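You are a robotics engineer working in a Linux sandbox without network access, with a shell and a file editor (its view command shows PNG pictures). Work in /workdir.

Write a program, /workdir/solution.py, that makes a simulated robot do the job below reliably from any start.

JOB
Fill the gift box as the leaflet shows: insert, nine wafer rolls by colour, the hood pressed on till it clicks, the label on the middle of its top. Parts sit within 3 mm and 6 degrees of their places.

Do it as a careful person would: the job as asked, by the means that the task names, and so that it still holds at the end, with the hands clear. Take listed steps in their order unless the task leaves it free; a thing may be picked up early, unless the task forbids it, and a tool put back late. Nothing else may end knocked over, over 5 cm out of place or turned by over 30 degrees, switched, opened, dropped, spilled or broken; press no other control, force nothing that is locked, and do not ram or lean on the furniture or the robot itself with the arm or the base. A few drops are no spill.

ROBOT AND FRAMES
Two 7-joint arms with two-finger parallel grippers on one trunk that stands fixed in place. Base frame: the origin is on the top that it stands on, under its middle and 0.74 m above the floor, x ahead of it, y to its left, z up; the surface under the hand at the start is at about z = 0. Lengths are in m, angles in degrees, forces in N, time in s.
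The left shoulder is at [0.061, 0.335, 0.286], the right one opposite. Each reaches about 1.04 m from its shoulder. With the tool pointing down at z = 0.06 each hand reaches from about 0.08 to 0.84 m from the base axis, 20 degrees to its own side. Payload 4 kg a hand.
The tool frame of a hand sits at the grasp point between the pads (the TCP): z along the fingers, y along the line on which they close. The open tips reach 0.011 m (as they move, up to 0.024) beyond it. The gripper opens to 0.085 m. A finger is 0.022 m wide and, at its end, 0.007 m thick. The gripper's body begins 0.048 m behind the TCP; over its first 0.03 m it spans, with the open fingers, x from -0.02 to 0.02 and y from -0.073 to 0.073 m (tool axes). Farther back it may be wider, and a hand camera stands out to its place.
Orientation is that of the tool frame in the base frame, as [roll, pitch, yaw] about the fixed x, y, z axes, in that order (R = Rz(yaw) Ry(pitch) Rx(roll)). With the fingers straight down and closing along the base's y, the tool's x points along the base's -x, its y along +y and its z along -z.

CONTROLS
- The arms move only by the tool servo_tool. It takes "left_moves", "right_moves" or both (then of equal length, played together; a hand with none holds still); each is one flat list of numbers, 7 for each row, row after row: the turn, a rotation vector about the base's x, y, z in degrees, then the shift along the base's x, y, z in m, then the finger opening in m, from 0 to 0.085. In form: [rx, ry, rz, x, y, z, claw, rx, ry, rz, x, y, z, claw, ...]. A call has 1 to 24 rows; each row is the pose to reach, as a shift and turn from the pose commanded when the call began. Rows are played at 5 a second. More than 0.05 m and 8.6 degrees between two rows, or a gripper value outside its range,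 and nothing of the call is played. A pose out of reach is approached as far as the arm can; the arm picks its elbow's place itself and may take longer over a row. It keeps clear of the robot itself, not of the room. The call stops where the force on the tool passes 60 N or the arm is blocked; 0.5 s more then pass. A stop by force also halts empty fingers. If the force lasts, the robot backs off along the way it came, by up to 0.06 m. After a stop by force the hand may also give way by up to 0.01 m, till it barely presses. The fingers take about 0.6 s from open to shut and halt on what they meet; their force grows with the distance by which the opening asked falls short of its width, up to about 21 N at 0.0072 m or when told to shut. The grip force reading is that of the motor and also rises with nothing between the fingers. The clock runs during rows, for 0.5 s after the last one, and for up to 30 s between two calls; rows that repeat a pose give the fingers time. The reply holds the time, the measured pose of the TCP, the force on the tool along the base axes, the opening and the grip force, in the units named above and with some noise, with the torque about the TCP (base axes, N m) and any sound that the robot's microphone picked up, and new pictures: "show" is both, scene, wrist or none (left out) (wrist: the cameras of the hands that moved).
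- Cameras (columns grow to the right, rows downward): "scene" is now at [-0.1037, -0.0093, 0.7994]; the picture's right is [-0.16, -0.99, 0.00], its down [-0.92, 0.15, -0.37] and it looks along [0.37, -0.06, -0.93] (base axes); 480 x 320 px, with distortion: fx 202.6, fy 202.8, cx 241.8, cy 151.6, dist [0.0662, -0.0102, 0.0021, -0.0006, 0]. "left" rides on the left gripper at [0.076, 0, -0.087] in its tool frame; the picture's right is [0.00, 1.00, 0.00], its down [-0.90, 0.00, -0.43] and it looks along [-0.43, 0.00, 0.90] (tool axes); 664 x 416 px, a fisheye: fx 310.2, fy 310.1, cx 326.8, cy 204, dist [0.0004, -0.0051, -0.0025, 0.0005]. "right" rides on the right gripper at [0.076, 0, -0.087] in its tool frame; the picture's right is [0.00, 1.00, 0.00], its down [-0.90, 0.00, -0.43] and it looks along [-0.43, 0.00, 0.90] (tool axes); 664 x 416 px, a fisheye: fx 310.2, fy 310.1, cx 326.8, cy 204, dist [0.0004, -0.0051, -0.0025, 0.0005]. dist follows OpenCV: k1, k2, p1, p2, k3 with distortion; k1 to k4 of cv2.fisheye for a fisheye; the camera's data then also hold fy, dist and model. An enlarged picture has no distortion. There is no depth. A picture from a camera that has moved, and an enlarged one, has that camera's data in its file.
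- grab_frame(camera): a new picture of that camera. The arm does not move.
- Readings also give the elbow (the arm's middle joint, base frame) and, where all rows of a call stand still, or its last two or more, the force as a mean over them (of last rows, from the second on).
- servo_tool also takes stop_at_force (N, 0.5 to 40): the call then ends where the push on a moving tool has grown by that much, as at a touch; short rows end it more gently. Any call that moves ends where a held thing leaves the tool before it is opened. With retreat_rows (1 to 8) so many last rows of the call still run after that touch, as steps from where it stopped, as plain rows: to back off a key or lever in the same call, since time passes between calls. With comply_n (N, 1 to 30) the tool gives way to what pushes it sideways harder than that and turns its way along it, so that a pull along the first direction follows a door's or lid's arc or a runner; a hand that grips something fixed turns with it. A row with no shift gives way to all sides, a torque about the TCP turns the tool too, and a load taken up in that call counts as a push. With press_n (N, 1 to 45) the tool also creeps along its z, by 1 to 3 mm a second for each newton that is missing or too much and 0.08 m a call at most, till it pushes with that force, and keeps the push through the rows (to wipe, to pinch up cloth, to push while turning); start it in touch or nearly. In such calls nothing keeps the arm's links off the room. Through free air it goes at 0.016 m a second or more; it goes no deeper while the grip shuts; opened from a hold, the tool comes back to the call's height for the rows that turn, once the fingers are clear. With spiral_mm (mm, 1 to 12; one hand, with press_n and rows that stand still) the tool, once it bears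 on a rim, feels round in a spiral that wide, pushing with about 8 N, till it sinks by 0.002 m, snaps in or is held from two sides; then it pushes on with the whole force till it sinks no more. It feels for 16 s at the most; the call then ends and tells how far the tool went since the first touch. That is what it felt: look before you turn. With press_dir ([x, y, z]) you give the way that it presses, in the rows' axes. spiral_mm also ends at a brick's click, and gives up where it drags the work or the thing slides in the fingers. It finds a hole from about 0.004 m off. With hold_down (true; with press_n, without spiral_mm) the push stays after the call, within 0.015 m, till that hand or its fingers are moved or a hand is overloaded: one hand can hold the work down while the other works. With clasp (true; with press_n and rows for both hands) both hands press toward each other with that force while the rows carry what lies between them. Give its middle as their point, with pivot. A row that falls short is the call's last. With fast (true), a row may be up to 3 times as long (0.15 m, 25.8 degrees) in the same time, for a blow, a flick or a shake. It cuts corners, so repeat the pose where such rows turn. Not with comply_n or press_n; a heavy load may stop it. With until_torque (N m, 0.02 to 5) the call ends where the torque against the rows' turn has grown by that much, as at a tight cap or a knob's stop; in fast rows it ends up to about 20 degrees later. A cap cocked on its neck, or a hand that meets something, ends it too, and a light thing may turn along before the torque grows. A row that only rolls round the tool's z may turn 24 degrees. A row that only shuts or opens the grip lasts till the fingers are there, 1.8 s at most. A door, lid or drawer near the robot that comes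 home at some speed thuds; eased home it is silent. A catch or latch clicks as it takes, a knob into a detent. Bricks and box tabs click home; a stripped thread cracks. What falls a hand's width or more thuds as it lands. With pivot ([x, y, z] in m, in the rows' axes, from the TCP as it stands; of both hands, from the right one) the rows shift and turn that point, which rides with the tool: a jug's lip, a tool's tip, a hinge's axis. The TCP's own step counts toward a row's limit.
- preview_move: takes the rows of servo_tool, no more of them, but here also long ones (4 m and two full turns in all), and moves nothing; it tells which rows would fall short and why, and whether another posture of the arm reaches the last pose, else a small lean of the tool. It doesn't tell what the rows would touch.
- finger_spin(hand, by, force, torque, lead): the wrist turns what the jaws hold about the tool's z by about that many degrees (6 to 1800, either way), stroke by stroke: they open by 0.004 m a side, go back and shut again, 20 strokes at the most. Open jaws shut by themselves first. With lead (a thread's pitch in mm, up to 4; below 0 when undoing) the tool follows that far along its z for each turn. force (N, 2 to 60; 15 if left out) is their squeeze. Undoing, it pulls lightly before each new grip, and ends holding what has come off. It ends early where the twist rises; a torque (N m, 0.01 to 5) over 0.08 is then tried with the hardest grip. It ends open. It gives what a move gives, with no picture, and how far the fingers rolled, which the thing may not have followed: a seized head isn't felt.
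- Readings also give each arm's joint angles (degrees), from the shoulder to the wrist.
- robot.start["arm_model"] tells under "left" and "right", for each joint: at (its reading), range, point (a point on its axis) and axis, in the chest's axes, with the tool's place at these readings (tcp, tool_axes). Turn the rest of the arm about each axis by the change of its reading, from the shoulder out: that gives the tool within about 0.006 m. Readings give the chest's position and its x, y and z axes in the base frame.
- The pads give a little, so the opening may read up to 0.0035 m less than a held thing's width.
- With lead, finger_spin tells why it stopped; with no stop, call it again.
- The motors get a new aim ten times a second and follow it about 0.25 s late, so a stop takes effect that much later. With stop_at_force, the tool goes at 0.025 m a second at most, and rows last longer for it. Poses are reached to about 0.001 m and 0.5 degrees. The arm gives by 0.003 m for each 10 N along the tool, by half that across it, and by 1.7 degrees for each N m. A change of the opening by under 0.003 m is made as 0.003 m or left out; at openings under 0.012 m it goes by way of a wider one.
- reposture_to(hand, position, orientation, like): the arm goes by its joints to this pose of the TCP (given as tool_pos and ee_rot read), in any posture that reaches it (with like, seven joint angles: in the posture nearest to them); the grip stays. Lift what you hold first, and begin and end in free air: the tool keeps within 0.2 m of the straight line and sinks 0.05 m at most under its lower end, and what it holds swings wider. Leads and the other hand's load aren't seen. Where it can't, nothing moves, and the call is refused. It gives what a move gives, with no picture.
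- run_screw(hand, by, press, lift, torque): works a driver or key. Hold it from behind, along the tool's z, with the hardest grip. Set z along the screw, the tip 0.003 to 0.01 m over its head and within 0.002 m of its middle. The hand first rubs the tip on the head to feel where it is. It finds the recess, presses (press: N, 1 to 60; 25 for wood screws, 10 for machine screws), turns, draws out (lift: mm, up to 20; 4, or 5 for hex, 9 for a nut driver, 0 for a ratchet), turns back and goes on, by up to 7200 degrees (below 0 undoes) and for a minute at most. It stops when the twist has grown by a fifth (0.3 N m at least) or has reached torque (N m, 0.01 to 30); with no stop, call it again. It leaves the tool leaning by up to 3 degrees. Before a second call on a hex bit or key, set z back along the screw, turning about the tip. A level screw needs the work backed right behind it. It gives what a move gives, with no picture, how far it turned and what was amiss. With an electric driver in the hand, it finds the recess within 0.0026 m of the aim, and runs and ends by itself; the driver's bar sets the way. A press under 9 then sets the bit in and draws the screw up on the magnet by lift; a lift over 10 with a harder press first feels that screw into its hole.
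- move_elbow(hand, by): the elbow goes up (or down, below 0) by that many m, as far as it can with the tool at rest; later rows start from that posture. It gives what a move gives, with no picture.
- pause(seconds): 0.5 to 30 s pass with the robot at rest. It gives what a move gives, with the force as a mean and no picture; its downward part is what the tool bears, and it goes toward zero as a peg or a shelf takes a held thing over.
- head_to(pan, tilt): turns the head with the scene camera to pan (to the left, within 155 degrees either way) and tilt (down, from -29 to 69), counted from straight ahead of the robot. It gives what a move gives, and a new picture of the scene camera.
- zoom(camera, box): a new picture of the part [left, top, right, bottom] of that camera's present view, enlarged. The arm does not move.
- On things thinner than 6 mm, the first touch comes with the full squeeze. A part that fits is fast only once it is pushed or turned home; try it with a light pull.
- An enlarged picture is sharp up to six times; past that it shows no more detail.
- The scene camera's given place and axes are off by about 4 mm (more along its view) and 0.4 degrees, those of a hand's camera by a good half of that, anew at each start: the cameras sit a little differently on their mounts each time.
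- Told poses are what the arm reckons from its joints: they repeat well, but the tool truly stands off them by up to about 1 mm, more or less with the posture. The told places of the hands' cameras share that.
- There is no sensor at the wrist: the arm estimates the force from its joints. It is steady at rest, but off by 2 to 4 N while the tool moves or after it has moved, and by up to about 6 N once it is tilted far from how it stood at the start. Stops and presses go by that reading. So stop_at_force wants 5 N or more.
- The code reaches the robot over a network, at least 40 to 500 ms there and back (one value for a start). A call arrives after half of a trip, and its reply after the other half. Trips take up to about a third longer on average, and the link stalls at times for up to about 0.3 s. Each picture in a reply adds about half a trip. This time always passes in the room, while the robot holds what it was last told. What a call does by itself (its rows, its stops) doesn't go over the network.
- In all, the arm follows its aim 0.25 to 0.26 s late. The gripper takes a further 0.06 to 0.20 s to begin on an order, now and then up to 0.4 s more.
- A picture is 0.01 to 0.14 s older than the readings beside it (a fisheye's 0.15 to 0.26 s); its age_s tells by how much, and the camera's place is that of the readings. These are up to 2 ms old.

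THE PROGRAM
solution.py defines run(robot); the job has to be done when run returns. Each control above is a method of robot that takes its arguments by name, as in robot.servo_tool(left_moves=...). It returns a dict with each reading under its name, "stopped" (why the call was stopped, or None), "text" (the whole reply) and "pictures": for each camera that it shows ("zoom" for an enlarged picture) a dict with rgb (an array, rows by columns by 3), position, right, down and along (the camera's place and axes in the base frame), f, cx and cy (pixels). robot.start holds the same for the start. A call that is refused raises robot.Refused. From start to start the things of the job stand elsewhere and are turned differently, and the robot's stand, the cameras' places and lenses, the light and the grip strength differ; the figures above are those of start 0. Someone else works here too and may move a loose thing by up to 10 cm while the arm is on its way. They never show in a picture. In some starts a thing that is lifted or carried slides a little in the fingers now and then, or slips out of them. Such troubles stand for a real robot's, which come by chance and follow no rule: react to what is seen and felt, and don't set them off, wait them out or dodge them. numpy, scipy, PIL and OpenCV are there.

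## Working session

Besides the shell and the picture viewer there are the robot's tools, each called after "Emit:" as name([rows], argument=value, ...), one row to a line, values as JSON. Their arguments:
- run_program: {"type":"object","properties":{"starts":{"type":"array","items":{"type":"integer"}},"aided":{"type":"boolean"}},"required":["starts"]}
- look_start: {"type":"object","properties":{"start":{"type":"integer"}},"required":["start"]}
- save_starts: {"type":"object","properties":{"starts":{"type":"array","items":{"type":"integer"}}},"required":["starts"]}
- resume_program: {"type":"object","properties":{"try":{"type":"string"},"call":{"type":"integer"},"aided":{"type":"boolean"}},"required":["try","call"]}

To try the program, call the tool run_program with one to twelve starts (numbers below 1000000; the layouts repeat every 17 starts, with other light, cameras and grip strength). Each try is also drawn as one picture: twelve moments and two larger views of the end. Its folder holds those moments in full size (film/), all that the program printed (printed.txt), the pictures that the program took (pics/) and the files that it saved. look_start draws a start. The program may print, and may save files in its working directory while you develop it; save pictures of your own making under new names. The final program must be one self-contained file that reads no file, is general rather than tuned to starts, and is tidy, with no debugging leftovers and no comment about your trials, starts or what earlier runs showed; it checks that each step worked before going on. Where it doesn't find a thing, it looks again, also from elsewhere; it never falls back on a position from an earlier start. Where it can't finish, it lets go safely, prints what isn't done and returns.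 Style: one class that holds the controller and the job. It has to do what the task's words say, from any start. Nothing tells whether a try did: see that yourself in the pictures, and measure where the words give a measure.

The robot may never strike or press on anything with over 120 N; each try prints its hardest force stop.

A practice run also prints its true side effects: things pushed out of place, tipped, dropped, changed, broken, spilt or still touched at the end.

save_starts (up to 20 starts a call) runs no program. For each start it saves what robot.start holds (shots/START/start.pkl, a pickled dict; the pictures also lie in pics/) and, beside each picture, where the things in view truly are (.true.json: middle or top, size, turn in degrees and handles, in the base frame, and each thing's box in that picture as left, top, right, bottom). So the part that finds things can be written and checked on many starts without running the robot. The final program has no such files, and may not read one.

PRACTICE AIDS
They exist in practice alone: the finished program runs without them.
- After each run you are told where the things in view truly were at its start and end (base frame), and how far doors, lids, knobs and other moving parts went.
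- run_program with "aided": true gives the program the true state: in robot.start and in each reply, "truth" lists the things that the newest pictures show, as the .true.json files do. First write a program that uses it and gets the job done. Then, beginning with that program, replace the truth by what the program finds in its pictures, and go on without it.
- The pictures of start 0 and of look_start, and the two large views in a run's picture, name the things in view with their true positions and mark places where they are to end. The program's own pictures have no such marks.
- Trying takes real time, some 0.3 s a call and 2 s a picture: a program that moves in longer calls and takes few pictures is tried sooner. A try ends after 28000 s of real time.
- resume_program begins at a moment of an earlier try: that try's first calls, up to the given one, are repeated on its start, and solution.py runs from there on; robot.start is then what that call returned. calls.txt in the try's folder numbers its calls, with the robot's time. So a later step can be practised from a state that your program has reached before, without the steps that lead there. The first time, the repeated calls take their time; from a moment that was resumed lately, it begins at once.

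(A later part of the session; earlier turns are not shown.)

```bash
cd /workdir && ls -la . dev dev/parts && wc -l dev/parts/*.py
```

```text
.:
total 100
drwxr-xr-x  7 agent agent  4096 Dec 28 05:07 .
drwxr-xr-x 22 root  root   4096 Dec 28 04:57 ..
drwxr-xr-x  3 agent agent  4096 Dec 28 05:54 dev
drwxr-xr-x  2 agent agent  4096 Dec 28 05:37 pics
drwxr-xr-x 30 agent agent  4096 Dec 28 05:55 runs
drwxr-xr-x 19 agent agent  4096 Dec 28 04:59 shots
-rw-r--r--  1 agent agent 62597 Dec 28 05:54 solution.py
drwxr-xr-x  3 agent agent  4096 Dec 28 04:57 start0

dev:
total 152
drwxr-xr-x 3 agent agent  4096 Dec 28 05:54 .
drwxr-xr-x 7 agent agent  4096 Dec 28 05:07 ..
-rw-r--r-- 1 agent agent  6957 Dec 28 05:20 base.py
-rw-r--r-- 1 agent agent   415 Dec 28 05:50 build.py
-rw-r--r-- 1 agent agent  1479 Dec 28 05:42 col.py
-rw-r--r-- 1 agent agent 56115 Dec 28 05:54 core.py
-rw-r--r-- 1 agent agent   730 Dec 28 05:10 g1.py
-rw-r--r-- 1 agent agent  1213 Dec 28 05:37 g2.py
-rw-r--r-- 1 agent agent  2460 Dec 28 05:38 g3.py
-rw-r--r-- 1 agent agent  5081 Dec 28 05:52 hook.py
-rw-r--r-- 1 agent agent   523 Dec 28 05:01 mont.py
-rw-r--r-- 1 agent agent  2186 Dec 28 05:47 off.py
-rw-r--r-- 1 agent agent  1132 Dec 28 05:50 p1.py
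-rw-r--r-- 1 agent agent   890 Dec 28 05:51 p2.py
-rw-r--r-- 1 agent agent   714 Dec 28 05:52 p3.py
drwxr-xr-x 2 agent agent  4096 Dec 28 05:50 parts
-rw-r--r-- 1 agent agent  1182 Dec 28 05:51 sim.py
-rw-r--r-- 1 agent agent  1280 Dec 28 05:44 t1.py
-rw-r--r-- 1 agent agent   764 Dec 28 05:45 t2.py
-rw-r--r-- 1 agent agent  1982 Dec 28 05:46 t3.py
-rw-r--r-- 1 agent agent  1281 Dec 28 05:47 t4.py
-rw-r--r-- 1 agent agent  1090 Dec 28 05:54 t5.py
-rw-r--r-- 1 agent agent  3259 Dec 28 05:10 vis.py

dev/parts:
total 68
drwxr-xr-x 2 agent agent  4096 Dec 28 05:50 .
drwxr-xr-x 3 agent agent  4096 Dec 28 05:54 ..
-rw-r--r-- 1 agent agent  5076 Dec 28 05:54 a_head.py
-rw-r--r-- 1 agent agent 15309 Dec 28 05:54 b_motion.py
-rw-r--r-- 1 agent agent 15898 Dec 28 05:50 c_vision.py
-rw-r--r-- 1 agent agent 19832 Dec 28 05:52 d_job.py
  129 dev/parts/a_head.py
  276 dev/parts/b_motion.py
  267 dev/parts/c_vision.py
  363 dev/parts/d_job.py
 1035 total
```

```bash
cd /workdir && cat dev/parts/a_head.py dev/parts/b_motion.py
```

```text
"""Fill the wafer gift box: insert, nine rolls, hood, label.

The head camera finds the things, and each hand's own camera measures them again from close by.
Poses are 4 x 4 matrices in the base frame; a thing's origin is the middle of its underside.
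"""
from itertools import product
from types import SimpleNamespace

import cv2
import numpy as np
from scipy.ndimage import gaussian_filter1d
from scipy.optimize import least_squares
from scipy.spatial.transform import Rotation

HANDS = ('left', 'right')
OTHER = {'left': 'right', 'right': 'left'}

# The parts: length, width and height.
SIZE = {'base': (0.173, 0.060, 0.020), 'insert': (0.160, 0.0472, 0.030), 'hood': (0.173, 0.060, 0.086),
        'rack': (0.160, 0.150, 0.030), 'block': (0.070, 0.060, 0.046), 'leaflet': (0.420, 0.190, 0.265)}
SEAT = {'insert': 0.003, 'hood': 0.010}          # heights at which these rest on the base
ROLL_RADIUS, ROLL_BORE, ROLL_LENGTH, ROLL_TOP = 0.0072, 0.0041, 0.085, 0.090
HOLE_RADIUS, LABEL_RADIUS = 0.0088, 0.024
HOLES = np.array([(0.016 * (i - 4), 0.0118 if i % 2 else -0.0118) for i in range(9)])
SLOTS = np.array(list(product((-0.052, 0, 0.052), (-0.05, 0, 0.05))))
LABEL_ON_BLOCK = (0, -0.025, 0.0463)

# The leaflet's steps 3 to 5: the holes, counted along the insert, that each colour goes into.
FILLING = {'pink': (0, 3, 5, 8), 'chocolate': (2, 6), 'green': (1, 4, 7)}

ROLL_SHOWS = 0.057                               # a seated roll stands so high above the insert
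SQUEEZE = {'insert': 0.003, 'hood': 0.003}       # the opening asked lies so far under the part's width
SURE = {'base': 0.55, 'insert': 0.5, 'hood': 0.35, 'rack': 0.6, 'block': 0.55}   # least scores of a find

OPEN = 0.085
DOWN = np.diag([-1.0, 1.0, -1.0, 1.0])           # fingers down, closing along y, the camera toward -x
FINGERS = 72                                     # so many of a hand's balls stand for its fingers
CEILING = 0.10                                   # nothing on the table but the leaflet is higher
PARK = {'left': ((0.27, 0.51, 0.36), 220), 'right': ((0.32, -0.34, 0.40), 180)}

# Weights on a picture's three tones (red, yellow, light).
WARM, LIGHT, BLUE = np.array([1, 1, 0]), np.array([0, 0, 1]), np.array([-1 / 3, -2 / 3, 1])


def frame(position=(0, 0, 0), yaw=0.0, pitch=0.0, roll=0.0):
    pose = np.eye(4)
    pose[:3, :3] = Rotation.from_euler('xyz', [roll, pitch, yaw], degrees=True).as_matrix()
    pose[:3, 3] = position
    return pose


def twist(six):
    """The pose with this shift and rotation vector (radians)."""
    pose = np.eye(4)
    pose[:3, :3] = cv2.Rodrigues(np.array(six[3:], float))[0]
    pose[:3, 3] = six[:3]
    return pose


def carry(pose, points):
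    return np.asarray(points, float) @ pose[:3, :3].T + pose[:3, 3]


def shifted(pose, by):
    return twist([*by, 0, 0, 0]) @ pose


def raised(pose, by):
    return shifted(pose, (0, 0, by))


def yaw_of(pose):
    return np.degrees(np.arctan2(pose[1, 0], pose[0, 0]))


def apart(a, b):
    """Distance (m) and angle (degrees) between two poses."""
    cosine = (np.trace(a[:3, :3].T @ b[:3, :3]) - 1) / 2
    return np.linalg.norm(a[:3, 3] - b[:3, 3]), np.degrees(np.arccos(np.clip(cosine, -1, 1)))


def blend(a, b, share):
    """The pose part of the way from a to b."""
    turn = cv2.Rodrigues(b[:3, :3] @ a[:3, :3].T)[0].ravel()
    pose = twist([0, 0, 0, *(share * turn)]) @ a
    pose[:3, 3] = a[:3, 3] + share * (b[:3, 3] - a[:3, 3])
    return pose


def chain(start, end, radius, count):
    """A row of balls (x, y, z, radius)."""
    share = np.arange(count)[:, None] / (count - 1)
    return np.array([*start, radius]) * (1 - share) + np.array([*end, radius]) * share


def moved(pose, balls):
    return np.c_[carry(pose, balls[:, :3]), balls[:, 3]]


def ramp(values, low, high):
    return np.clip((values - low) / (high - low), 0, 1)


def arc(centre, radius, start=0.0, end=345.0, count=24):
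    """Points and tangents of a level arc."""
    angle = np.radians(np.linspace(start, end, count))
    x, y = np.cos(angle), np.sin(angle)
    return np.c_[x, y, 0 * x] * radius + centre, np.c_[-y, x, 0 * x] * np.sign(end - start)


def line(start, end, count):
    """Points and tangents of a straight edge."""
    way = np.subtract(end, start, dtype=float)
    return np.linspace(start, end, count), np.tile(way / np.linalg.norm(way), (count, 1))


def sides(length, width, profile, eye, sense=1):
    """The four outermost (sense -1: innermost) edges, seen from eye, of sides through (inset, height)."""
    profile, edges = np.array(profile), []
    for out, half, run in (((1, 0), length, width), ((0, 1), width, length),
                           ((-1, 0), length, width), ((0, -1), width, length)):
        reach = half / 2 - profile[:, 0]
        best = np.argmax(sense * (reach - eye[:2] @ out) / (eye[2] - profile[:, 1]))
        middle = np.array([*np.multiply(out, reach[best]), profile[best, 1]])
        way = np.array([-out[1], out[0], 0]) * sense * (run / 2 - 0.005)
        edges.append(line(middle - way, middle + way, int(8 + 130 * run)))
    return edges


class GiftBox:
    """The controller and the job. A step that can't go on raises RuntimeError."""

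    def __init__(self, robot):
        self.robot = robot
        self.reading = dict(robot.start)
        self.lens = dict(robot.start['pictures'])
        self.mount = {hand: np.linalg.inv(self.tool(hand)) @ self.camera_pose(self.lens[hand]) for hand in HANDS}
        self.trim = {camera: np.eye(4) for camera in self.lens}
        self.table_tone = {}
        self.arm = {hand: self.straighten(robot.start['arm_model'][hand]) for hand in HANDS}
        self.claw = {hand: min(self.reading[hand + '_finger_gap'], OPEN) for hand in HANDS}
        self.load = {hand: np.zeros((0, 4)) for hand in HANDS}
        self.at = {}
        self.calibrated = set()
        self.done = []
        self.filled = set()
        self.stock = []

    # ------------------------------------------------------------------ the arms' geometry

    def tool(self, hand):
        roll, pitch, yaw = self.reading[hand + '_ee_rot']
        return frame(self.reading[hand + '_tool_pos'], yaw, pitch, roll)

    def joints(self, hand):
        return np.array(self.reading[hand + '_joint angles'], float)

    def straighten(self, model):
        """The arm's points, axes and tool with every joint at zero, when it stands straight up."""
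        points = np.array([*model['point'], model['tcp']]) + self.reading['chest position']
        axes, tool = np.array(model['axis'], float), np.array(model['tool_axes']).T
        axes /= np.linalg.norm(axes, axis=1, keepdims=True)
        for i in range(6, -1, -1):
            turn = cv2.Rodrigues(-np.radians(model['at'][i]) * axes[i])[0]
            points[i + 1:] = (points[i + 1:] - points[i]) @ turn.T + points[i]
            axes[i + 1:], tool = axes[i + 1:] @ turn.T, turn @ tool
        return SimpleNamespace(points=points, axes=axes, tool=Rotation.from_matrix(tool).as_matrix(),
                               limits=np.array(model['range']), shoulder=np.r_[points[0, :2], points[1, 2]])

    def forward(self, hand, joints):
        """The elbow's place and the tool's pose at these joint angles."""
        arm = self.arm[hand]
        points, tool = arm.points.copy(), np.eye(4)
        tool[:3, :3] = arm.tool
        for i in range(6, -1, -1):
            turn = cv2.Rodrigues(np.radians(joints[i]) * arm.axes[i])[0]
            points[i + 1:] = (points[i + 1:] - points[i]) @ turn.T + points[i]
            tool[:3, :3] = turn @ tool[:3, :3]
        tool[:3, 3] = points[7]
        return points[3], tool

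    def inverse(self, hand, pose):
        """Joint angles for a pose, with the elbow straight above the line from shoulder to wrist."""
        arm = self.arm[hand]
        upper, fore, wrist = np.diff(arm.points[1::2, 2])
        aside = arm.points[5, 1] - arm.points[0, 1]
        x, y, z = pose[:3, 3] - wrist * pose[:3, 2] - arm.shoulder
        out = np.sqrt(max(x * x + y * y - aside * aside, 1e-9))
        cosine = (out * out + z * z - upper * upper - fore * fore) / (2 * upper * fore)
        if abs(cosine) > 0.96 or out < 0.06:
            return []
        swing, bend = np.arctan2(y, x) - np.arctan2(aside, out), np.arccos(cosine)
        lean = np.arctan2(out, z) - np.arctan2(fore * np.sin(bend), upper + fore * cosine)
        rest = frame(yaw=np.degrees(swing), pitch=np.degrees(lean + bend))[:3, :3].T @ pose[:3, :3] @ arm.tool.T
        a, b, c = np.arctan2(rest[1, 2], rest[0, 2]), np.arccos(np.clip(rest[2, 2], -1, 1)), np.arctan2(rest[2, 1], -rest[2, 0])
        answers = [(np.degrees([swing, lean, 0, bend, *twists]) * np.round(arm.axes.sum(1)) + 180) % 360 - 180
                   for twists in ((a, b, c), (a + np.pi, -b, c + np.pi))]
        margin = np.array([20, 5, 0, 3, 10, 4, 4])
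        return [q for q in answers if (q > arm.limits[:, 0] + margin).all() and (q < arm.limits[:, 1] - margin).all()]

    def tip(self, claw):
        """How far the finger tips reach beyond the TCP at this opening."""
        return np.interp(claw, (0.016, 0.047, 0.06, OPEN), (0.024, 0.0213, 0.019, 0.011))

    def pinch(self, place, yaw, lean, claw):
        """The tool pose with the finger tips at a place, the wrist leaning toward the camera's side."""
        return place @ frame(yaw=yaw, pitch=-lean) @ DOWN @ frame((0, 0, -self.tip(claw)))

    def hand_balls(self, claw):
        """Balls that cover the hand in the tool frame: first the fingers, then links, body, camera and wrist."""
        tip, half = self.tip(claw), claw / 2
        knuckle = np.array([np.interp(claw, (0, 0.047, OPEN), (0.0555, 0.0615, 0.062)), -0.064 - 0.28 * claw])
        fingers, links = [], []
        for side in (-1, 1):
            for x in (-1, 0, 1):
                fingers += [chain((0.007 * x, side * (half + 0.004), tip - 0.003), (0.007 * x, side * (half + 0.004), tip - 0.036), 0.0042, 7),
                            chain((0.004 * x, side * (half + 0.008), tip - 0.012), (0.004 * x, side * (half + 0.008), tip - 0.045), 0.006, 5)]
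            for x in (-0.008, 0.008):
                joint = (x, side * (half + 0.026), tip - 0.049)
                links += [chain(joint, (x, side * knuckle[0], knuckle[1]), 0.0075, 6),
                          chain((1.4 * x, side * (half + 0.009), tip - 0.045), (1.4 * x, side * 0.013, -0.08), 0.008, 5)]
        body = [(0, 0, -0.075, 0.03), (0, 0, -0.1, 0.042), (0, 0, -0.13, 0.042), (0.076, 0, -0.098, 0.021),
                (0.05, 0, -0.113, 0.015), (-0.042, 0, -0.102, 0.027), (0.052, -0.025, -0.153, 0.026), (0.052, 0.025, -0.153, 0.026)]
        return np.concatenate(fingers + links + [body, chain((0, 0, -0.17), (0, 0, -0.31), 0.047, 4)])

    def arm_balls(self, hand, joints, claw):
        """Balls that cover the load, the hand and the arm, in that order."""
        elbow, tool = self.forward(hand, joints)
        shoulder = self.arm[hand].shoulder
        return np.r_[moved(tool, np.r_[self.load[hand], self.hand_balls(claw)]),
                     chain(carry(tool, (0, 0, -0.31)), elbow, 0.05, 6),
                     chain(elbow, 0.6 * shoulder + 0.4 * elbow, 0.055, 5)]

    def obstacles(self):
        """Boxes to keep clear of: the pose of each one's middle, and its half sizes."""
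        boxes = {'table': (frame((0, 0, -1)), (3, 3, 1)), 'mast': (frame((-0.02, 0, 0)), (0.06, 0.035, 0.9))}
        for hand, yaw in product(HANDS, (0, 45, 90, 135)):
            boxes[hand, yaw] = (frame(self.arm[hand].shoulder * (1, 1, 0), yaw), (0.047, 0.0195, 0.33))
        for name in ('base', 'insert', 'hood', 'rack', 'block'):
            if name in self.at:
                boxes[name] = (self.at[name], np.multiply(SIZE[name], (0.5, 0.5, 1)))
        if any(self.stock):
            boxes['stock'] = (self.at['rack'], (0.061, 0.061, ROLL_TOP))
        if self.filled:
            boxes['filling'] = (self.at['base'], (0.075, 0.023, ROLL_TOP))
        if 'leaflet' in self.at:
            slope = self.at['leaflet'] @ frame((0, -0.095, 0), roll=-22) @ frame((0, 0.04, 0))
            boxes['leaflet'] = (slope, (0.215, 0.04, 0.3))
        else:
            boxes['leaflet'] = (frame((0.9, 0, 0)), (0.5, 1, SIZE['leaflet'][2]))
        # The room's side wall isn't measured, so the arms stay near the things and their own stands.
        edge = min([-0.49] + [pose[1, 3] - 0.3 for name, pose in self.at.items() if name == 'rack'])
        boxes['wall'] = (frame((0, edge - 1, 0)), (3, 1, 3))
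        return boxes

    def gaps(self, hand, joints, claw, touch=(), rival=None):
        """The arm's distance from each obstacle and from the other arm. Fingers and load may touch some."""
        balls, near = self.arm_balls(hand, joints, claw), len(self.load[hand]) + FINGERS
        gaps = []
        for name, (pose, half) in self.obstacles().items():
            part = balls[near:] if name in touch else balls
            beyond = abs((part[:, :3] - pose[:3, 3]) @ pose[:3, :3]) - half
            distance = np.linalg.norm(np.maximum(beyond, 0), axis=1) + np.minimum(beyond.max(1), 0)
            gaps.append((distance - part[:, 3]).min())
        other = OTHER[hand]
        rival = self.arm_balls(other, self.joints(other), self.claw[other]) if rival is None else rival
        far = rival[len(self.load[other]) + FINGERS:]
        between = np.linalg.norm(balls[:, None, :3] - far[:, :3], axis=2) - balls[:, 3:] - far[:, 3]
        return np.array(gaps + [between.min()])

    def posture(self, hand, pose, claw, touch=(), rival=None):
        """The best joint angles for a pose, after a cost that grows as reach and room get tight."""
        best = (np.inf, None)
        for joints in self.inverse(hand, pose):
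            gaps = self.gaps(hand, joints, claw, touch, rival)
            cost = 40 * (ramp(gaps, 0.04, 0) ** 2).sum() + 1000 * (gaps < 0.002).sum() + 0.04 * abs(joints[4]) \
                + 0.5 * max(0, 25 - abs(joints[5])) + 0.5 * max(0, 45 - joints[3]) + 0.5 * max(0, joints[3] - 136) \
                + 0.3 * max(0, abs(joints[6]) - 160)
            if cost < best[0]:
                best = (cost, joints)
        return best

    def aloft(self, hand, pose, claw):
        """The pose, raised till hand and load pass over everything on the table."""
        balls = moved(pose, np.r_[self.load[hand], self.hand_balls(claw)])
        return raised(pose, max(0, CEILING + 0.025 - (balls[:, 2] - balls[:, 3]).min()))

    def effort(self, hand, pose, claw, touch=(), rival=None, rise=0.12):
        """The cost of working at a pose that is approached from straight above."""
        cost, joints = self.posture(hand, pose, claw, touch, rival)
        if joints is None:
            return np.inf
        above = [q for q in self.inverse(hand, raised(pose, rise)) if abs(q - joints).max() < 70]
        return cost + (0 if above else np.inf)

    # ------------------------------------------------------------------ moving

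    def call(self, control, **arguments):
        reply = getattr(self.robot, control)(**arguments)
        self.reading.update(reply)
        return reply

    def move(self, hand, *poses, claw=None, step=0.035, rest=2, **options):
        """Take the tool through poses in straight lines. Returns why it stopped short, or None."""
        self.claw[hand] = self.claw[hand] if claw is None else claw
        path = [self.tool(hand)]
        for pose in poses:
            distance, angle = apart(path[-1], pose)
            count = int(max(distance / step, angle / 7)) + 1
            path += [blend(path[-1], pose, (i + 1) / count) for i in range(count)]
        path += [path[-1]] * rest
        for first in range(0, len(path) - 1, 24):
            start, rows = path[first], []
            for pose in path[first + 1:first + 25]:
                rows += [*Rotation.from_matrix(pose[:3, :3] @ start[:3, :3].T).as_rotvec(degrees=True),
                         *(pose[:3, 3] - start[:3, 3]), self.claw[hand]]
            reply = self.call('servo_tool', **{hand + '_moves': [float(v) for v in rows]}, **options)
            if reply['stopped']:
                return reply['stopped']
        return None

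    def glide(self, hand, *poses, **options):
        """A move through free air, which has to arrive."""
        stopped = self.move(hand, *poses, **options)
        if stopped or (poses and apart(self.tool(hand), poses[-1])[0] > 0.006):
            raise RuntimeError(f'the {hand} hand did not get through: {stopped or "out of reach"}')

    def grip(self, hand, claw):
        self.move(hand, claw=claw, rest=5)

    def rise(self, hand):
        high = self.aloft(hand, self.tool(hand), self.claw[hand])
        if apart(high, self.tool(hand))[0] > 0.004:
            self.glide(hand, high, step=0.025, rest=0)

    def swing(self, hand, pose, joints, splits=2):
        """Go by the joints to a pose, in halves if the robot refuses the whole way."""
        angles = Rotation.from_matrix(pose[:3, :3]).as_euler('xyz', degrees=True)
        try:
            reply = self.call('reposture_to', hand=hand, position=pose[:3, 3].tolist(),
                              orientation=angles.tolist(), like=joints.tolist())
        except self.robot.Refused as refusal:
            if not splits:
                raise RuntimeError(f'the {hand} arm finds no way: {refusal}') from refusal
            halfway = (self.joints(hand) + joints) / 2
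            self.swing(hand, self.forward(hand, halfway)[1], halfway, splits - 1)
            return self.swing(hand, pose, joints, splits - 1)
        if reply['stopped']:
            raise RuntimeError(f'the {hand} arm was stopped: {reply["stopped"]}')

    def headroom(self, hand, route):
        """The least room on a way through these joint angles; what is near at its start may stay so."""
        room, grace = np.inf, np.maximum(0.02 - self.gaps(hand, route[0], self.claw[hand]), 0)
        for start, end in zip(route, route[1:]):
            for joints in np.linspace(start, end, int(abs(end - start).max() / 8) + 3)[1:]:
                balls = self.arm_balls(hand, joints, self.claw[hand])
                room = min(room, (self.gaps(hand, joints, self.claw[hand]) + grace).min(),
                           (balls[:, 2] - balls[:, 3]).min() - CEILING + 0.01)
        return room

    def travel(self, hand, pose, like):
        """Go by the joints to a pose high over the table, by a detour where the direct way is tight."""
        def stop_at(place, near):
            answers = self.inverse(hand, place)
            return (place, min(answers, key=lambda q: abs(q - near).sum())) if answers else None

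        here, now, goal = self.tool(hand), self.joints(hand), stop_at(pose, like)
        if goal is None:
            raise RuntimeError(f'the {hand} arm does not reach')
        routes = [[goal]] + [[stop_at(raised(here, by), now), stop_at(raised(pose, by), like), goal]
                             for by in (0.05, 0.12, 0.22)]
        for share, turn in product((0.5, 0.2, 0.8), (0, 90, -90)):
            middle = now + share * (goal[1] - now)
            middle[1:] = 0, 0, 85, 0, 90, np.clip(middle[6] + turn, -170, 170)
            routes.append([(self.forward(hand, middle)[1], middle), goal])
        best = (-np.inf, None)
        for route in filter(all, routes):
            room = self.headroom(hand, [now] + [joints for _, joints in route])
            if room > best[0] + 0.003:
                best = (room, route)
            if best[0] > 0.018:
                break
        if best[0] < 0.002:
            raise RuntimeError(f'the {hand} arm has no free way')
        for place, joints in best[1]:
            self.swing(hand, place, joints)

    def go(self, hand, pose, claw=None, touch=()):
        """Up, over and down to a pose."""
        claw = self.claw[hand] if claw is None else claw
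        joints = self.posture(hand, pose, claw, touch)[1]
        if joints is None:
            raise RuntimeError(f'the {hand} arm does not reach')
        self.rise(hand)
        if abs(claw - self.claw[hand]) > 0.003:
            self.move(hand, claw=claw, rest=1)
        self.travel(hand, self.aloft(hand, pose, claw), joints)
        self.glide(hand, pose, step=0.025)

    def park(self, hand):
        place, yaw = PARK[hand]
        pose = frame(place, yaw) @ DOWN
        if apart(self.tool(hand), pose)[0] > 0.02:
            self.go(hand, pose)
```

```bash
cd /workdir && cat dev/parts/c_vision.py
```

```text
    # ------------------------------------------------------------------ pictures

    def camera_pose(self, picture):
        pose = np.eye(4)
        axes = np.stack([picture['right'], picture['down'], picture['along']], 1)
        pose[:3, :3] = Rotation.from_matrix(axes).as_matrix()
        pose[:3, 3] = picture['position']
        return pose

    def look(self, camera, points):
        """An enlarged picture that takes in these points, as far as the camera sees them."""
        lens = self.lens[camera]
        eye = self.camera_pose(lens) if camera == 'scene' else self.tool(camera) @ self.mount[camera]
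        local = carry(np.linalg.inv(eye), points)
        off = np.hypot(local[:, 0], local[:, 1]) + 1e-9
        angle = np.arctan2(off, local[:, 2])
        spread = angle if lens.get('model') == 'fisheye' else np.tan(angle) * (1 + lens['dist'][0] * np.tan(angle) ** 2)
        size = np.array(lens['rgb'].shape[1::-1])
        places = np.clip(local[:, :2] * (lens['f'] * spread / off)[:, None] + (lens['cx'], lens['cy']), 0, size)
        span = np.minimum(max(np.ptp(places, axis=0).max() + 8, size[0] / 6), size)
        corner = np.clip((places.min(0) + places.max(0) - span) / 2, 0, size - span)
        reply = self.robot.zoom(camera=camera, box=[int(v) for v in (*corner, *(corner + span))])
        shot = self.develop(camera, reply['pictures']['zoom'], points)
        if camera != 'scene':
            self.hide(shot, moved(self.tool(camera), self.hand_balls(self.reading[camera + '_finger_gap'])[:FINGERS]))
        return shot

    def develop(self, camera, picture, points):
        """Turn a picture into tones that are zero on the bare table, whatever the light."""
        shot = SimpleNamespace(camera=camera, told=self.camera_pose(picture), f=picture['f'],
                               centre=np.array([picture['cx'], picture['cy']]))
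        logs = np.log(picture['rgb'].astype(np.float32) + 4)
        shot.hidden = np.zeros(logs.shape[:2], np.float32)
        shot.tone = np.dstack([logs[..., 0] - logs[..., 1], logs[..., 1] - logs[..., 2], logs.mean(2)])
        if camera not in self.table_tone:
            ground = np.linspace(points.min(0), points.max(0), 40)
            tones = self.sample(shot, np.array([(x, y, 0) for x in ground[:, 0] for y in ground[:, 1]]))
            tones = tones[np.isfinite(tones[:, 0])]
            off = np.linalg.norm((tones - np.median(tones, 0)) * (1, 1, 0.2), axis=1)
            self.table_tone[camera] = np.median(tones[off <= np.median(off)], 0)
        shot.tone -= self.table_tone[camera]
        return shot

    def eye(self, shot):
        """Where the camera truly was for this picture."""
        return shot.told @ self.trim[shot.camera]

    def project(self, shot, points, eye=None):
        eye = self.eye(shot) if eye is None else eye
        local = (points - eye[:3, 3]) @ eye[:3, :3]
        return local[..., :2] / np.maximum(local[..., 2:], 1e-3) * shot.f + shot.centre

    def pixels(self, image, places):
        """The image at these places; not-a-number outside it."""
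        grid = places.astype(np.float32).reshape(len(places), -1, 2)
        values = cv2.remap(image, grid, None, cv2.INTER_LINEAR, borderValue=[np.nan] * 4)
        return values.reshape(places.shape[:-1] + image.shape[2:])

    def sample(self, shot, points):
        return self.pixels(shot.tone, self.project(shot, points))

    def hide(self, shot, balls):
        """Mark what these balls (x, y, z, radius) cover, so that no edge is sought there."""
        eye = self.eye(shot)
        balls = balls[(balls[:, :3] - eye[:3, 3]) @ eye[:3, 2] > 0.02]
        radii = balls[:, 3] * shot.f / ((balls[:, :3] - eye[:3, 3]) @ eye[:3, 2])
        for place, radius in zip(self.project(shot, balls[:, :3]), radii):
            cv2.circle(shot.hidden, (int(place[0]), int(place[1])), int(radius), 1.0, -1)

    # ------------------------------------------------------------------ finding things

    def likeness(self, colour, tone):
        """How much a tone looks like this colour, from 0 to 1."""
        red, yellow, light = np.moveaxis(tone, -1, 0)
        if colour == 'pink':
            return ramp(red, 0.35, 0.5) * ramp(red - 1.6 * yellow, 0.1, 0.3)
        if colour == 'green':
            return ramp(-red, 0.06, 0.15) * ramp(yellow, 0.25, 0.45)
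        if colour == 'chocolate':
            return ramp(red, 0.2, 0.32) * ramp(-light, 0.35, 0.6) * ramp(red - 0.6 * yellow, 0, 0.1) \
                * ramp(2.6 * yellow - red, -0.1, 0.1)
        if colour == 'orange':
            return ramp(red, 0.2, 0.3) * ramp(yellow, 0.3, 0.45) * ramp(light, -0.75, -0.5)
        return ramp(yellow, 0.12, 0.3) * ramp(red, 0.0, 0.08) * ramp(light, -1.2, -0.8)

    def stencils(self, name, x, y):
        """A thing seen from above, as layers: height, evidence, where it is high, where it is low."""
        radius = np.hypot(x, y)
        length, width, height = SIZE.get(name, (0, 0, 0))
        rim = np.maximum(abs(x) - length / 2, abs(y) - width / 2)

        def colour(kind):
            return lambda tone: self.likeness(kind, tone)

        def brightness(tone):
            return ramp(tone @ BLUE, -0.45, 0.3)

        def thin_gold(tone):
            warmth = np.minimum(tone[..., 1] + np.minimum(tone[..., 0], 0), 0.4)
            return ramp(cv2.morphologyEx(warmth, cv2.MORPH_TOPHAT, np.ones((5, 5))), 0.03, 0.13)

        def paper(tone):
            return ramp(np.maximum(tone[..., 2], np.minimum(tone[..., 1], 0.2)), -0.1, 0.25)

        if name == 'base':
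            return [(0.014, colour('gold'), rim < 0, abs(rim - 0.008) < 0.008)]
        if name == 'insert':
            hole = np.min([np.hypot(x - a, y - b) for a, b in HOLES], 0)
            face = (rim < -0.001) & (hole > 0.010)
            return [(height, brightness, face, hole < 0.007), (height, brightness, face, abs(rim - 0.005) < 0.003)]
        if name == 'hood':
            return [(0.0015, thin_gold, abs(rim + 0.001) < 0.0012, abs(abs(rim + 0.001) - 0.007) < 0.002)]
        if name == 'rack':
            return [(0.02, lambda tone: ramp(abs(tone[..., 0]) + tone[..., 1], 0.15, 0.35),
                     abs(rim + 0.015) < 0.01, abs(rim - 0.015) < 0.01)]
        if name == 'label':
            return [(0, colour('orange'), abs(radius - 0.017) < 0.006, abs(radius - 0.03) < 0.004)]
        if name == 'block':
            disc = np.hypot(x, y - LABEL_ON_BLOCK[1])
            return [(height, colour('orange'), abs(disc - 0.017) < 0.006, abs(disc - 0.03) < 0.004),
                    (height, lambda tone: ramp(tone[..., 2], 0.05, 0.25) * ramp(tone[..., 1], 0.05, 0.15),
                     (rim < -0.006) & (disc > 0.026), (abs(rim - 0.004) < 0.006) | (disc < 0.022))]
        if name == 'leaflet':
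            return [(0, paper, (rim < 0) & (y < -0.04), (rim > 0.003) & (rim < 0.025) & (y < -0.07))]
        face = abs(radius - 0.0058) < 0.0012
        return [(0, colour(name), face, abs(radius - 0.011) < 0.002),
                (0, lambda tone: ramp(tone[..., 2], -2.6, -0.6), face, radius < 0.0033)]

    def search(self, shots, name, around, reach, yaws):
        """Slide a thing's stencils over top views of the pictures: the best pose, and its score up to 1."""
        half = max(SIZE[name][:2]) * 0.6 + 0.03 if name in SIZE else 0.036
        cell = {'leaflet': 0.005, 'rack': 0.003}.get(name, 0.0015 if name in SIZE else 0.0005)
        edge, count = int(half / cell), (np.ones(2) * reach / cell).astype(int)
        steps = [np.arange(-edge - n, edge + n + 1) * cell for n in count]
        plane = np.dstack([*np.meshgrid(*steps, indexing='ij'), np.zeros((len(steps[0]), len(steps[1])))]) + around
        u, v = np.meshgrid(*[np.arange(-edge, edge + 1) * cell] * 2, indexing='ij')
        views, best = {}, (-1.0, None)
        for yaw in yaws:
            c, s = np.cos(np.radians(yaw)), np.sin(np.radians(yaw))
            layers, total = self.stencils(name, c * u + s * v, c * v - s * u), 0
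            for index, (height, evidence, high, low) in enumerate(layers):
                if index not in views:
                    tones = np.array([self.top_view(shot, plane + (0, 0, height), cell) for shot in shots])
                    tone = np.nansum(tones, 0) / np.maximum(np.isfinite(tones).sum(0), 1)
                    views[index] = evidence(tone.astype(np.float32)).astype(np.float32)
                stencil = (high / high.sum() - low / low.sum()).astype(np.float32)
                total = total + cv2.matchTemplate(views[index], stencil, cv2.TM_CCORR) / len(layers)
            place = np.unravel_index(total.argmax(), total.shape)
            if total[place] > best[0]:
                best = (float(total[place]), frame(np.r_[(place - count) * cell, 0] + around, yaw))
        return best[1], best[0]

    def top_view(self, shot, plane, cell):
        distance = np.linalg.norm(plane.mean((0, 1)) - shot.told[:3, 3])
        blurred = cv2.GaussianBlur(shot.tone, None, 0.35 * cell * shot.f / distance)
        return self.pixels(blurred, self.project(shot, plane))

    # ------------------------------------------------------------------ measuring things

    def outline(self, name, eye):
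        """A thing's sharp edges as seen from eye: points, tangents, and the tone that falls to their right."""
        facing = np.degrees(np.arctan2(eye[1], eye[0]))
        if name == 'base':
            profile = [(0.0006, 0.0003), (0.0001, 0.0093), (0.0005, 0.0099), (0.0025, 0.0196), (0.003, 0.02)]
            return [(*edge, WARM) for edge in sides(*SIZE[name][:2], profile, eye)]
        if name == 'insert':
            length, width, height = SIZE[name]
            holes = [arc((*hole, height), HOLE_RADIUS, 345, 0) for hole in HOLES]
            return [(*edge, BLUE) for edge in holes + sides(length, width, [(0, height)], eye)]
        if name == 'hood':
            return [(*edge, WARM) for inset, sense in ((0, 1), (0.0015, -1))
                    for edge in sides(*SIZE[name][:2], [(inset, 0), (inset, 0.0048)], eye, sense)]
        if name == 'label':
            return [(*arc((0, 0, 0), LABEL_RADIUS, 0, 354, 60), WARM)]
        if name == 'block':
            liner = [line((0.03, -0.015, 0.046), (0.03, 0.023, 0.046), 14),
                     line((0.027, 0.026, 0.046), (-0.027, 0.026, 0.046), 14),
                     line((-0.03, 0.023, 0.046), (-0.03, -0.015, 0.046), 14)]
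            return [(*arc(LABEL_ON_BLOCK, LABEL_RADIUS, 0, 354, 60), WARM)] + [(*edge, LIGHT) for edge in liner]
        far_rim = (*arc((0, 0, 0), ROLL_RADIUS, facing + 110, facing + 250, 14), None)
        if name == 'roll top':
            return [far_rim, (*arc((0, 0, 0), ROLL_BORE, 345, 0), LIGHT)]
        flanks = arc((0, 0, 0), ROLL_RADIUS, facing - 85, facing + 85, 2)[0]
        return [far_rim, (*arc((0, 0, -ROLL_LENGTH), ROLL_RADIUS, facing - 65, facing + 65, 20), None)] + \
            [(*line(flank - (0, 0, 0.025), flank - (0, 0, ROLL_LENGTH - 0.002), 24), None) for flank in flanks]

    def edge_points(self, shot, eye, points, tangents, look, reach):
        """Seek an edge across each of these points: where it lies, its normal, and whether it is clear."""
        places = self.project(shot, points, eye)
        along = self.project(shot, points + 1e-4 * tangents, eye) - places
        along /= np.linalg.norm(along, axis=1, keepdims=True) + 1e-12
        normal = along[:, ::-1] * (-1, 1)
        scale = shot.f / np.median((points - eye[:3, 3]) @ eye[:3, 2])
        blur = max(1.0, 0.12 * reach * scale)
        span = np.ceil(reach * scale + 1)
        steps = np.arange(-span - 2 * blur, span + 2 * blur, 0.5)
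        across = places[:, None] + steps[:, None] * normal[:, None]
        tones = np.mean([self.pixels(shot.tone, across + k * along[:, None]) for k in (-3, -1.5, 0, 1.5, 3)], 0)
        seen = np.isfinite(tones).all((1, 2)) & (self.pixels(shot.hidden, places) < 0.5)
        slope = 5 * blur * gaussian_filter1d(np.nan_to_num(tones), 2 * blur, axis=1, order=1, mode='nearest')
        response = np.linalg.norm(slope * (1.5, 1, 0.5), axis=2) if look is None else -slope @ look
        peak = (response[:, 1:-1] >= response[:, :-2]) & (response[:, 1:-1] >= response[:, 2:])
        favour = np.where(abs(steps) <= span, 1 - 0.5 * (steps / span) ** 2, 0)[1:-1]
        index = (response[:, 1:-1] * peak * favour).argmax(1) + 1
        before, strength, after = (response[np.arange(len(points)), index + k] for k in (-1, 0, 1))
        offset = steps[index] + 0.25 * (before - after) / np.minimum(before - 2 * strength + after, -1e-9)
        clear = seen & (strength > 0.05) & (abs(offset) <= span)
        return places + offset[:, None] * normal, normal, scale, seen, clear

    def fit(self, shots, name, pose, slack, reach=0.004, calibrate=False):
        """Move a thing's pose until its outline lies on the pictures' edges.

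        slack tells how far it may plausibly be off along and about its own axes (m, degrees). With
        calibrate, the camera's place on its mount is fitted too. Returns the pose and the share of
        the outline in view that found its edge.
        """
        slack = np.r_[slack[:3], np.radians(slack[3:]), [0.003] * 3 * calibrate, [0.004] * 3 * calibrate]
        free = np.flatnonzero(slack)

        def unpack(values):
            full = np.zeros(12)
            full[free] = values * slack[free]
            return pose @ twist(full[:6]), [self.eye(shot) @ twist(full[6:]) for shot in shots]

        def misses(values):
            thing, eyes = unpack(values)
            return np.concatenate([
                ((found - self.project(shot, carry(thing, points), eye)) * normal).sum(1) / scale
                for shot, eye, (points, found, normal, scale) in zip(shots, eyes, marks)])

        def cost(values):
            miss = misses(values)
            robust = np.sign(miss) * tolerance * np.sqrt(np.log1p((miss / tolerance) ** 2))
            return np.r_[robust / (2 * tolerance), values]

        values = np.zeros(len(free))
        for span in (reach, 0.6 * reach, max(0.3 * reach, 0.0009), 0.0007):
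            (thing, eyes), marks, in_view, tolerance = unpack(values), [], 0, span / 5
            for shot, eye in zip(shots, eyes):
                pieces = []
                for points, tangents, look in self.outline(name, carry(np.linalg.inv(thing), eye[:3, 3])):
                    found, normal, scale, seen, clear = self.edge_points(
                        shot, eye, carry(thing, points), tangents @ thing[:3, :3].T, look, span)
                    pieces.append((points[clear], found[clear], normal[clear], np.full(clear.sum(), scale)))
                    in_view += seen.sum()
                marks.append([np.concatenate(column) for column in zip(*pieces)])
            if sum(len(mark[0]) for mark in marks) < 15:
                return pose, 0.0
            values = least_squares(cost, values, method='lm', diff_step=1e-4, xtol=1e-5).x
        thing, eyes = unpack(values)
        share = float((abs(misses(values)) < 0.0004).sum() / in_view)
        if calibrate and share > 0.6:
            self.trim[shots[0].camera] = np.linalg.inv(shots[0].told) @ eyes[0]
        return thing, share

    def rack_colours(self, shots, rack):
        """The colour of the roll in each of the rack's slots, or None where it is empty."""
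        colours = []
        for slot in SLOTS:
            shaft = carry(rack, [(slot[0] + a, slot[1] + b, z) for z in np.linspace(0.055, 0.078, 6)
                                 for a, b in product((-0.003, 0.003), repeat=2)])
            tones = np.concatenate([self.sample(shot, shaft) for shot in shots])
            votes = {colour: np.nanmean(np.r_[self.likeness(colour, tones), 0]) for colour in FILLING}
            colour = max(votes, key=votes.get)
            colours.append(colour if votes[colour] > 0.3 else None)
        return colours
```

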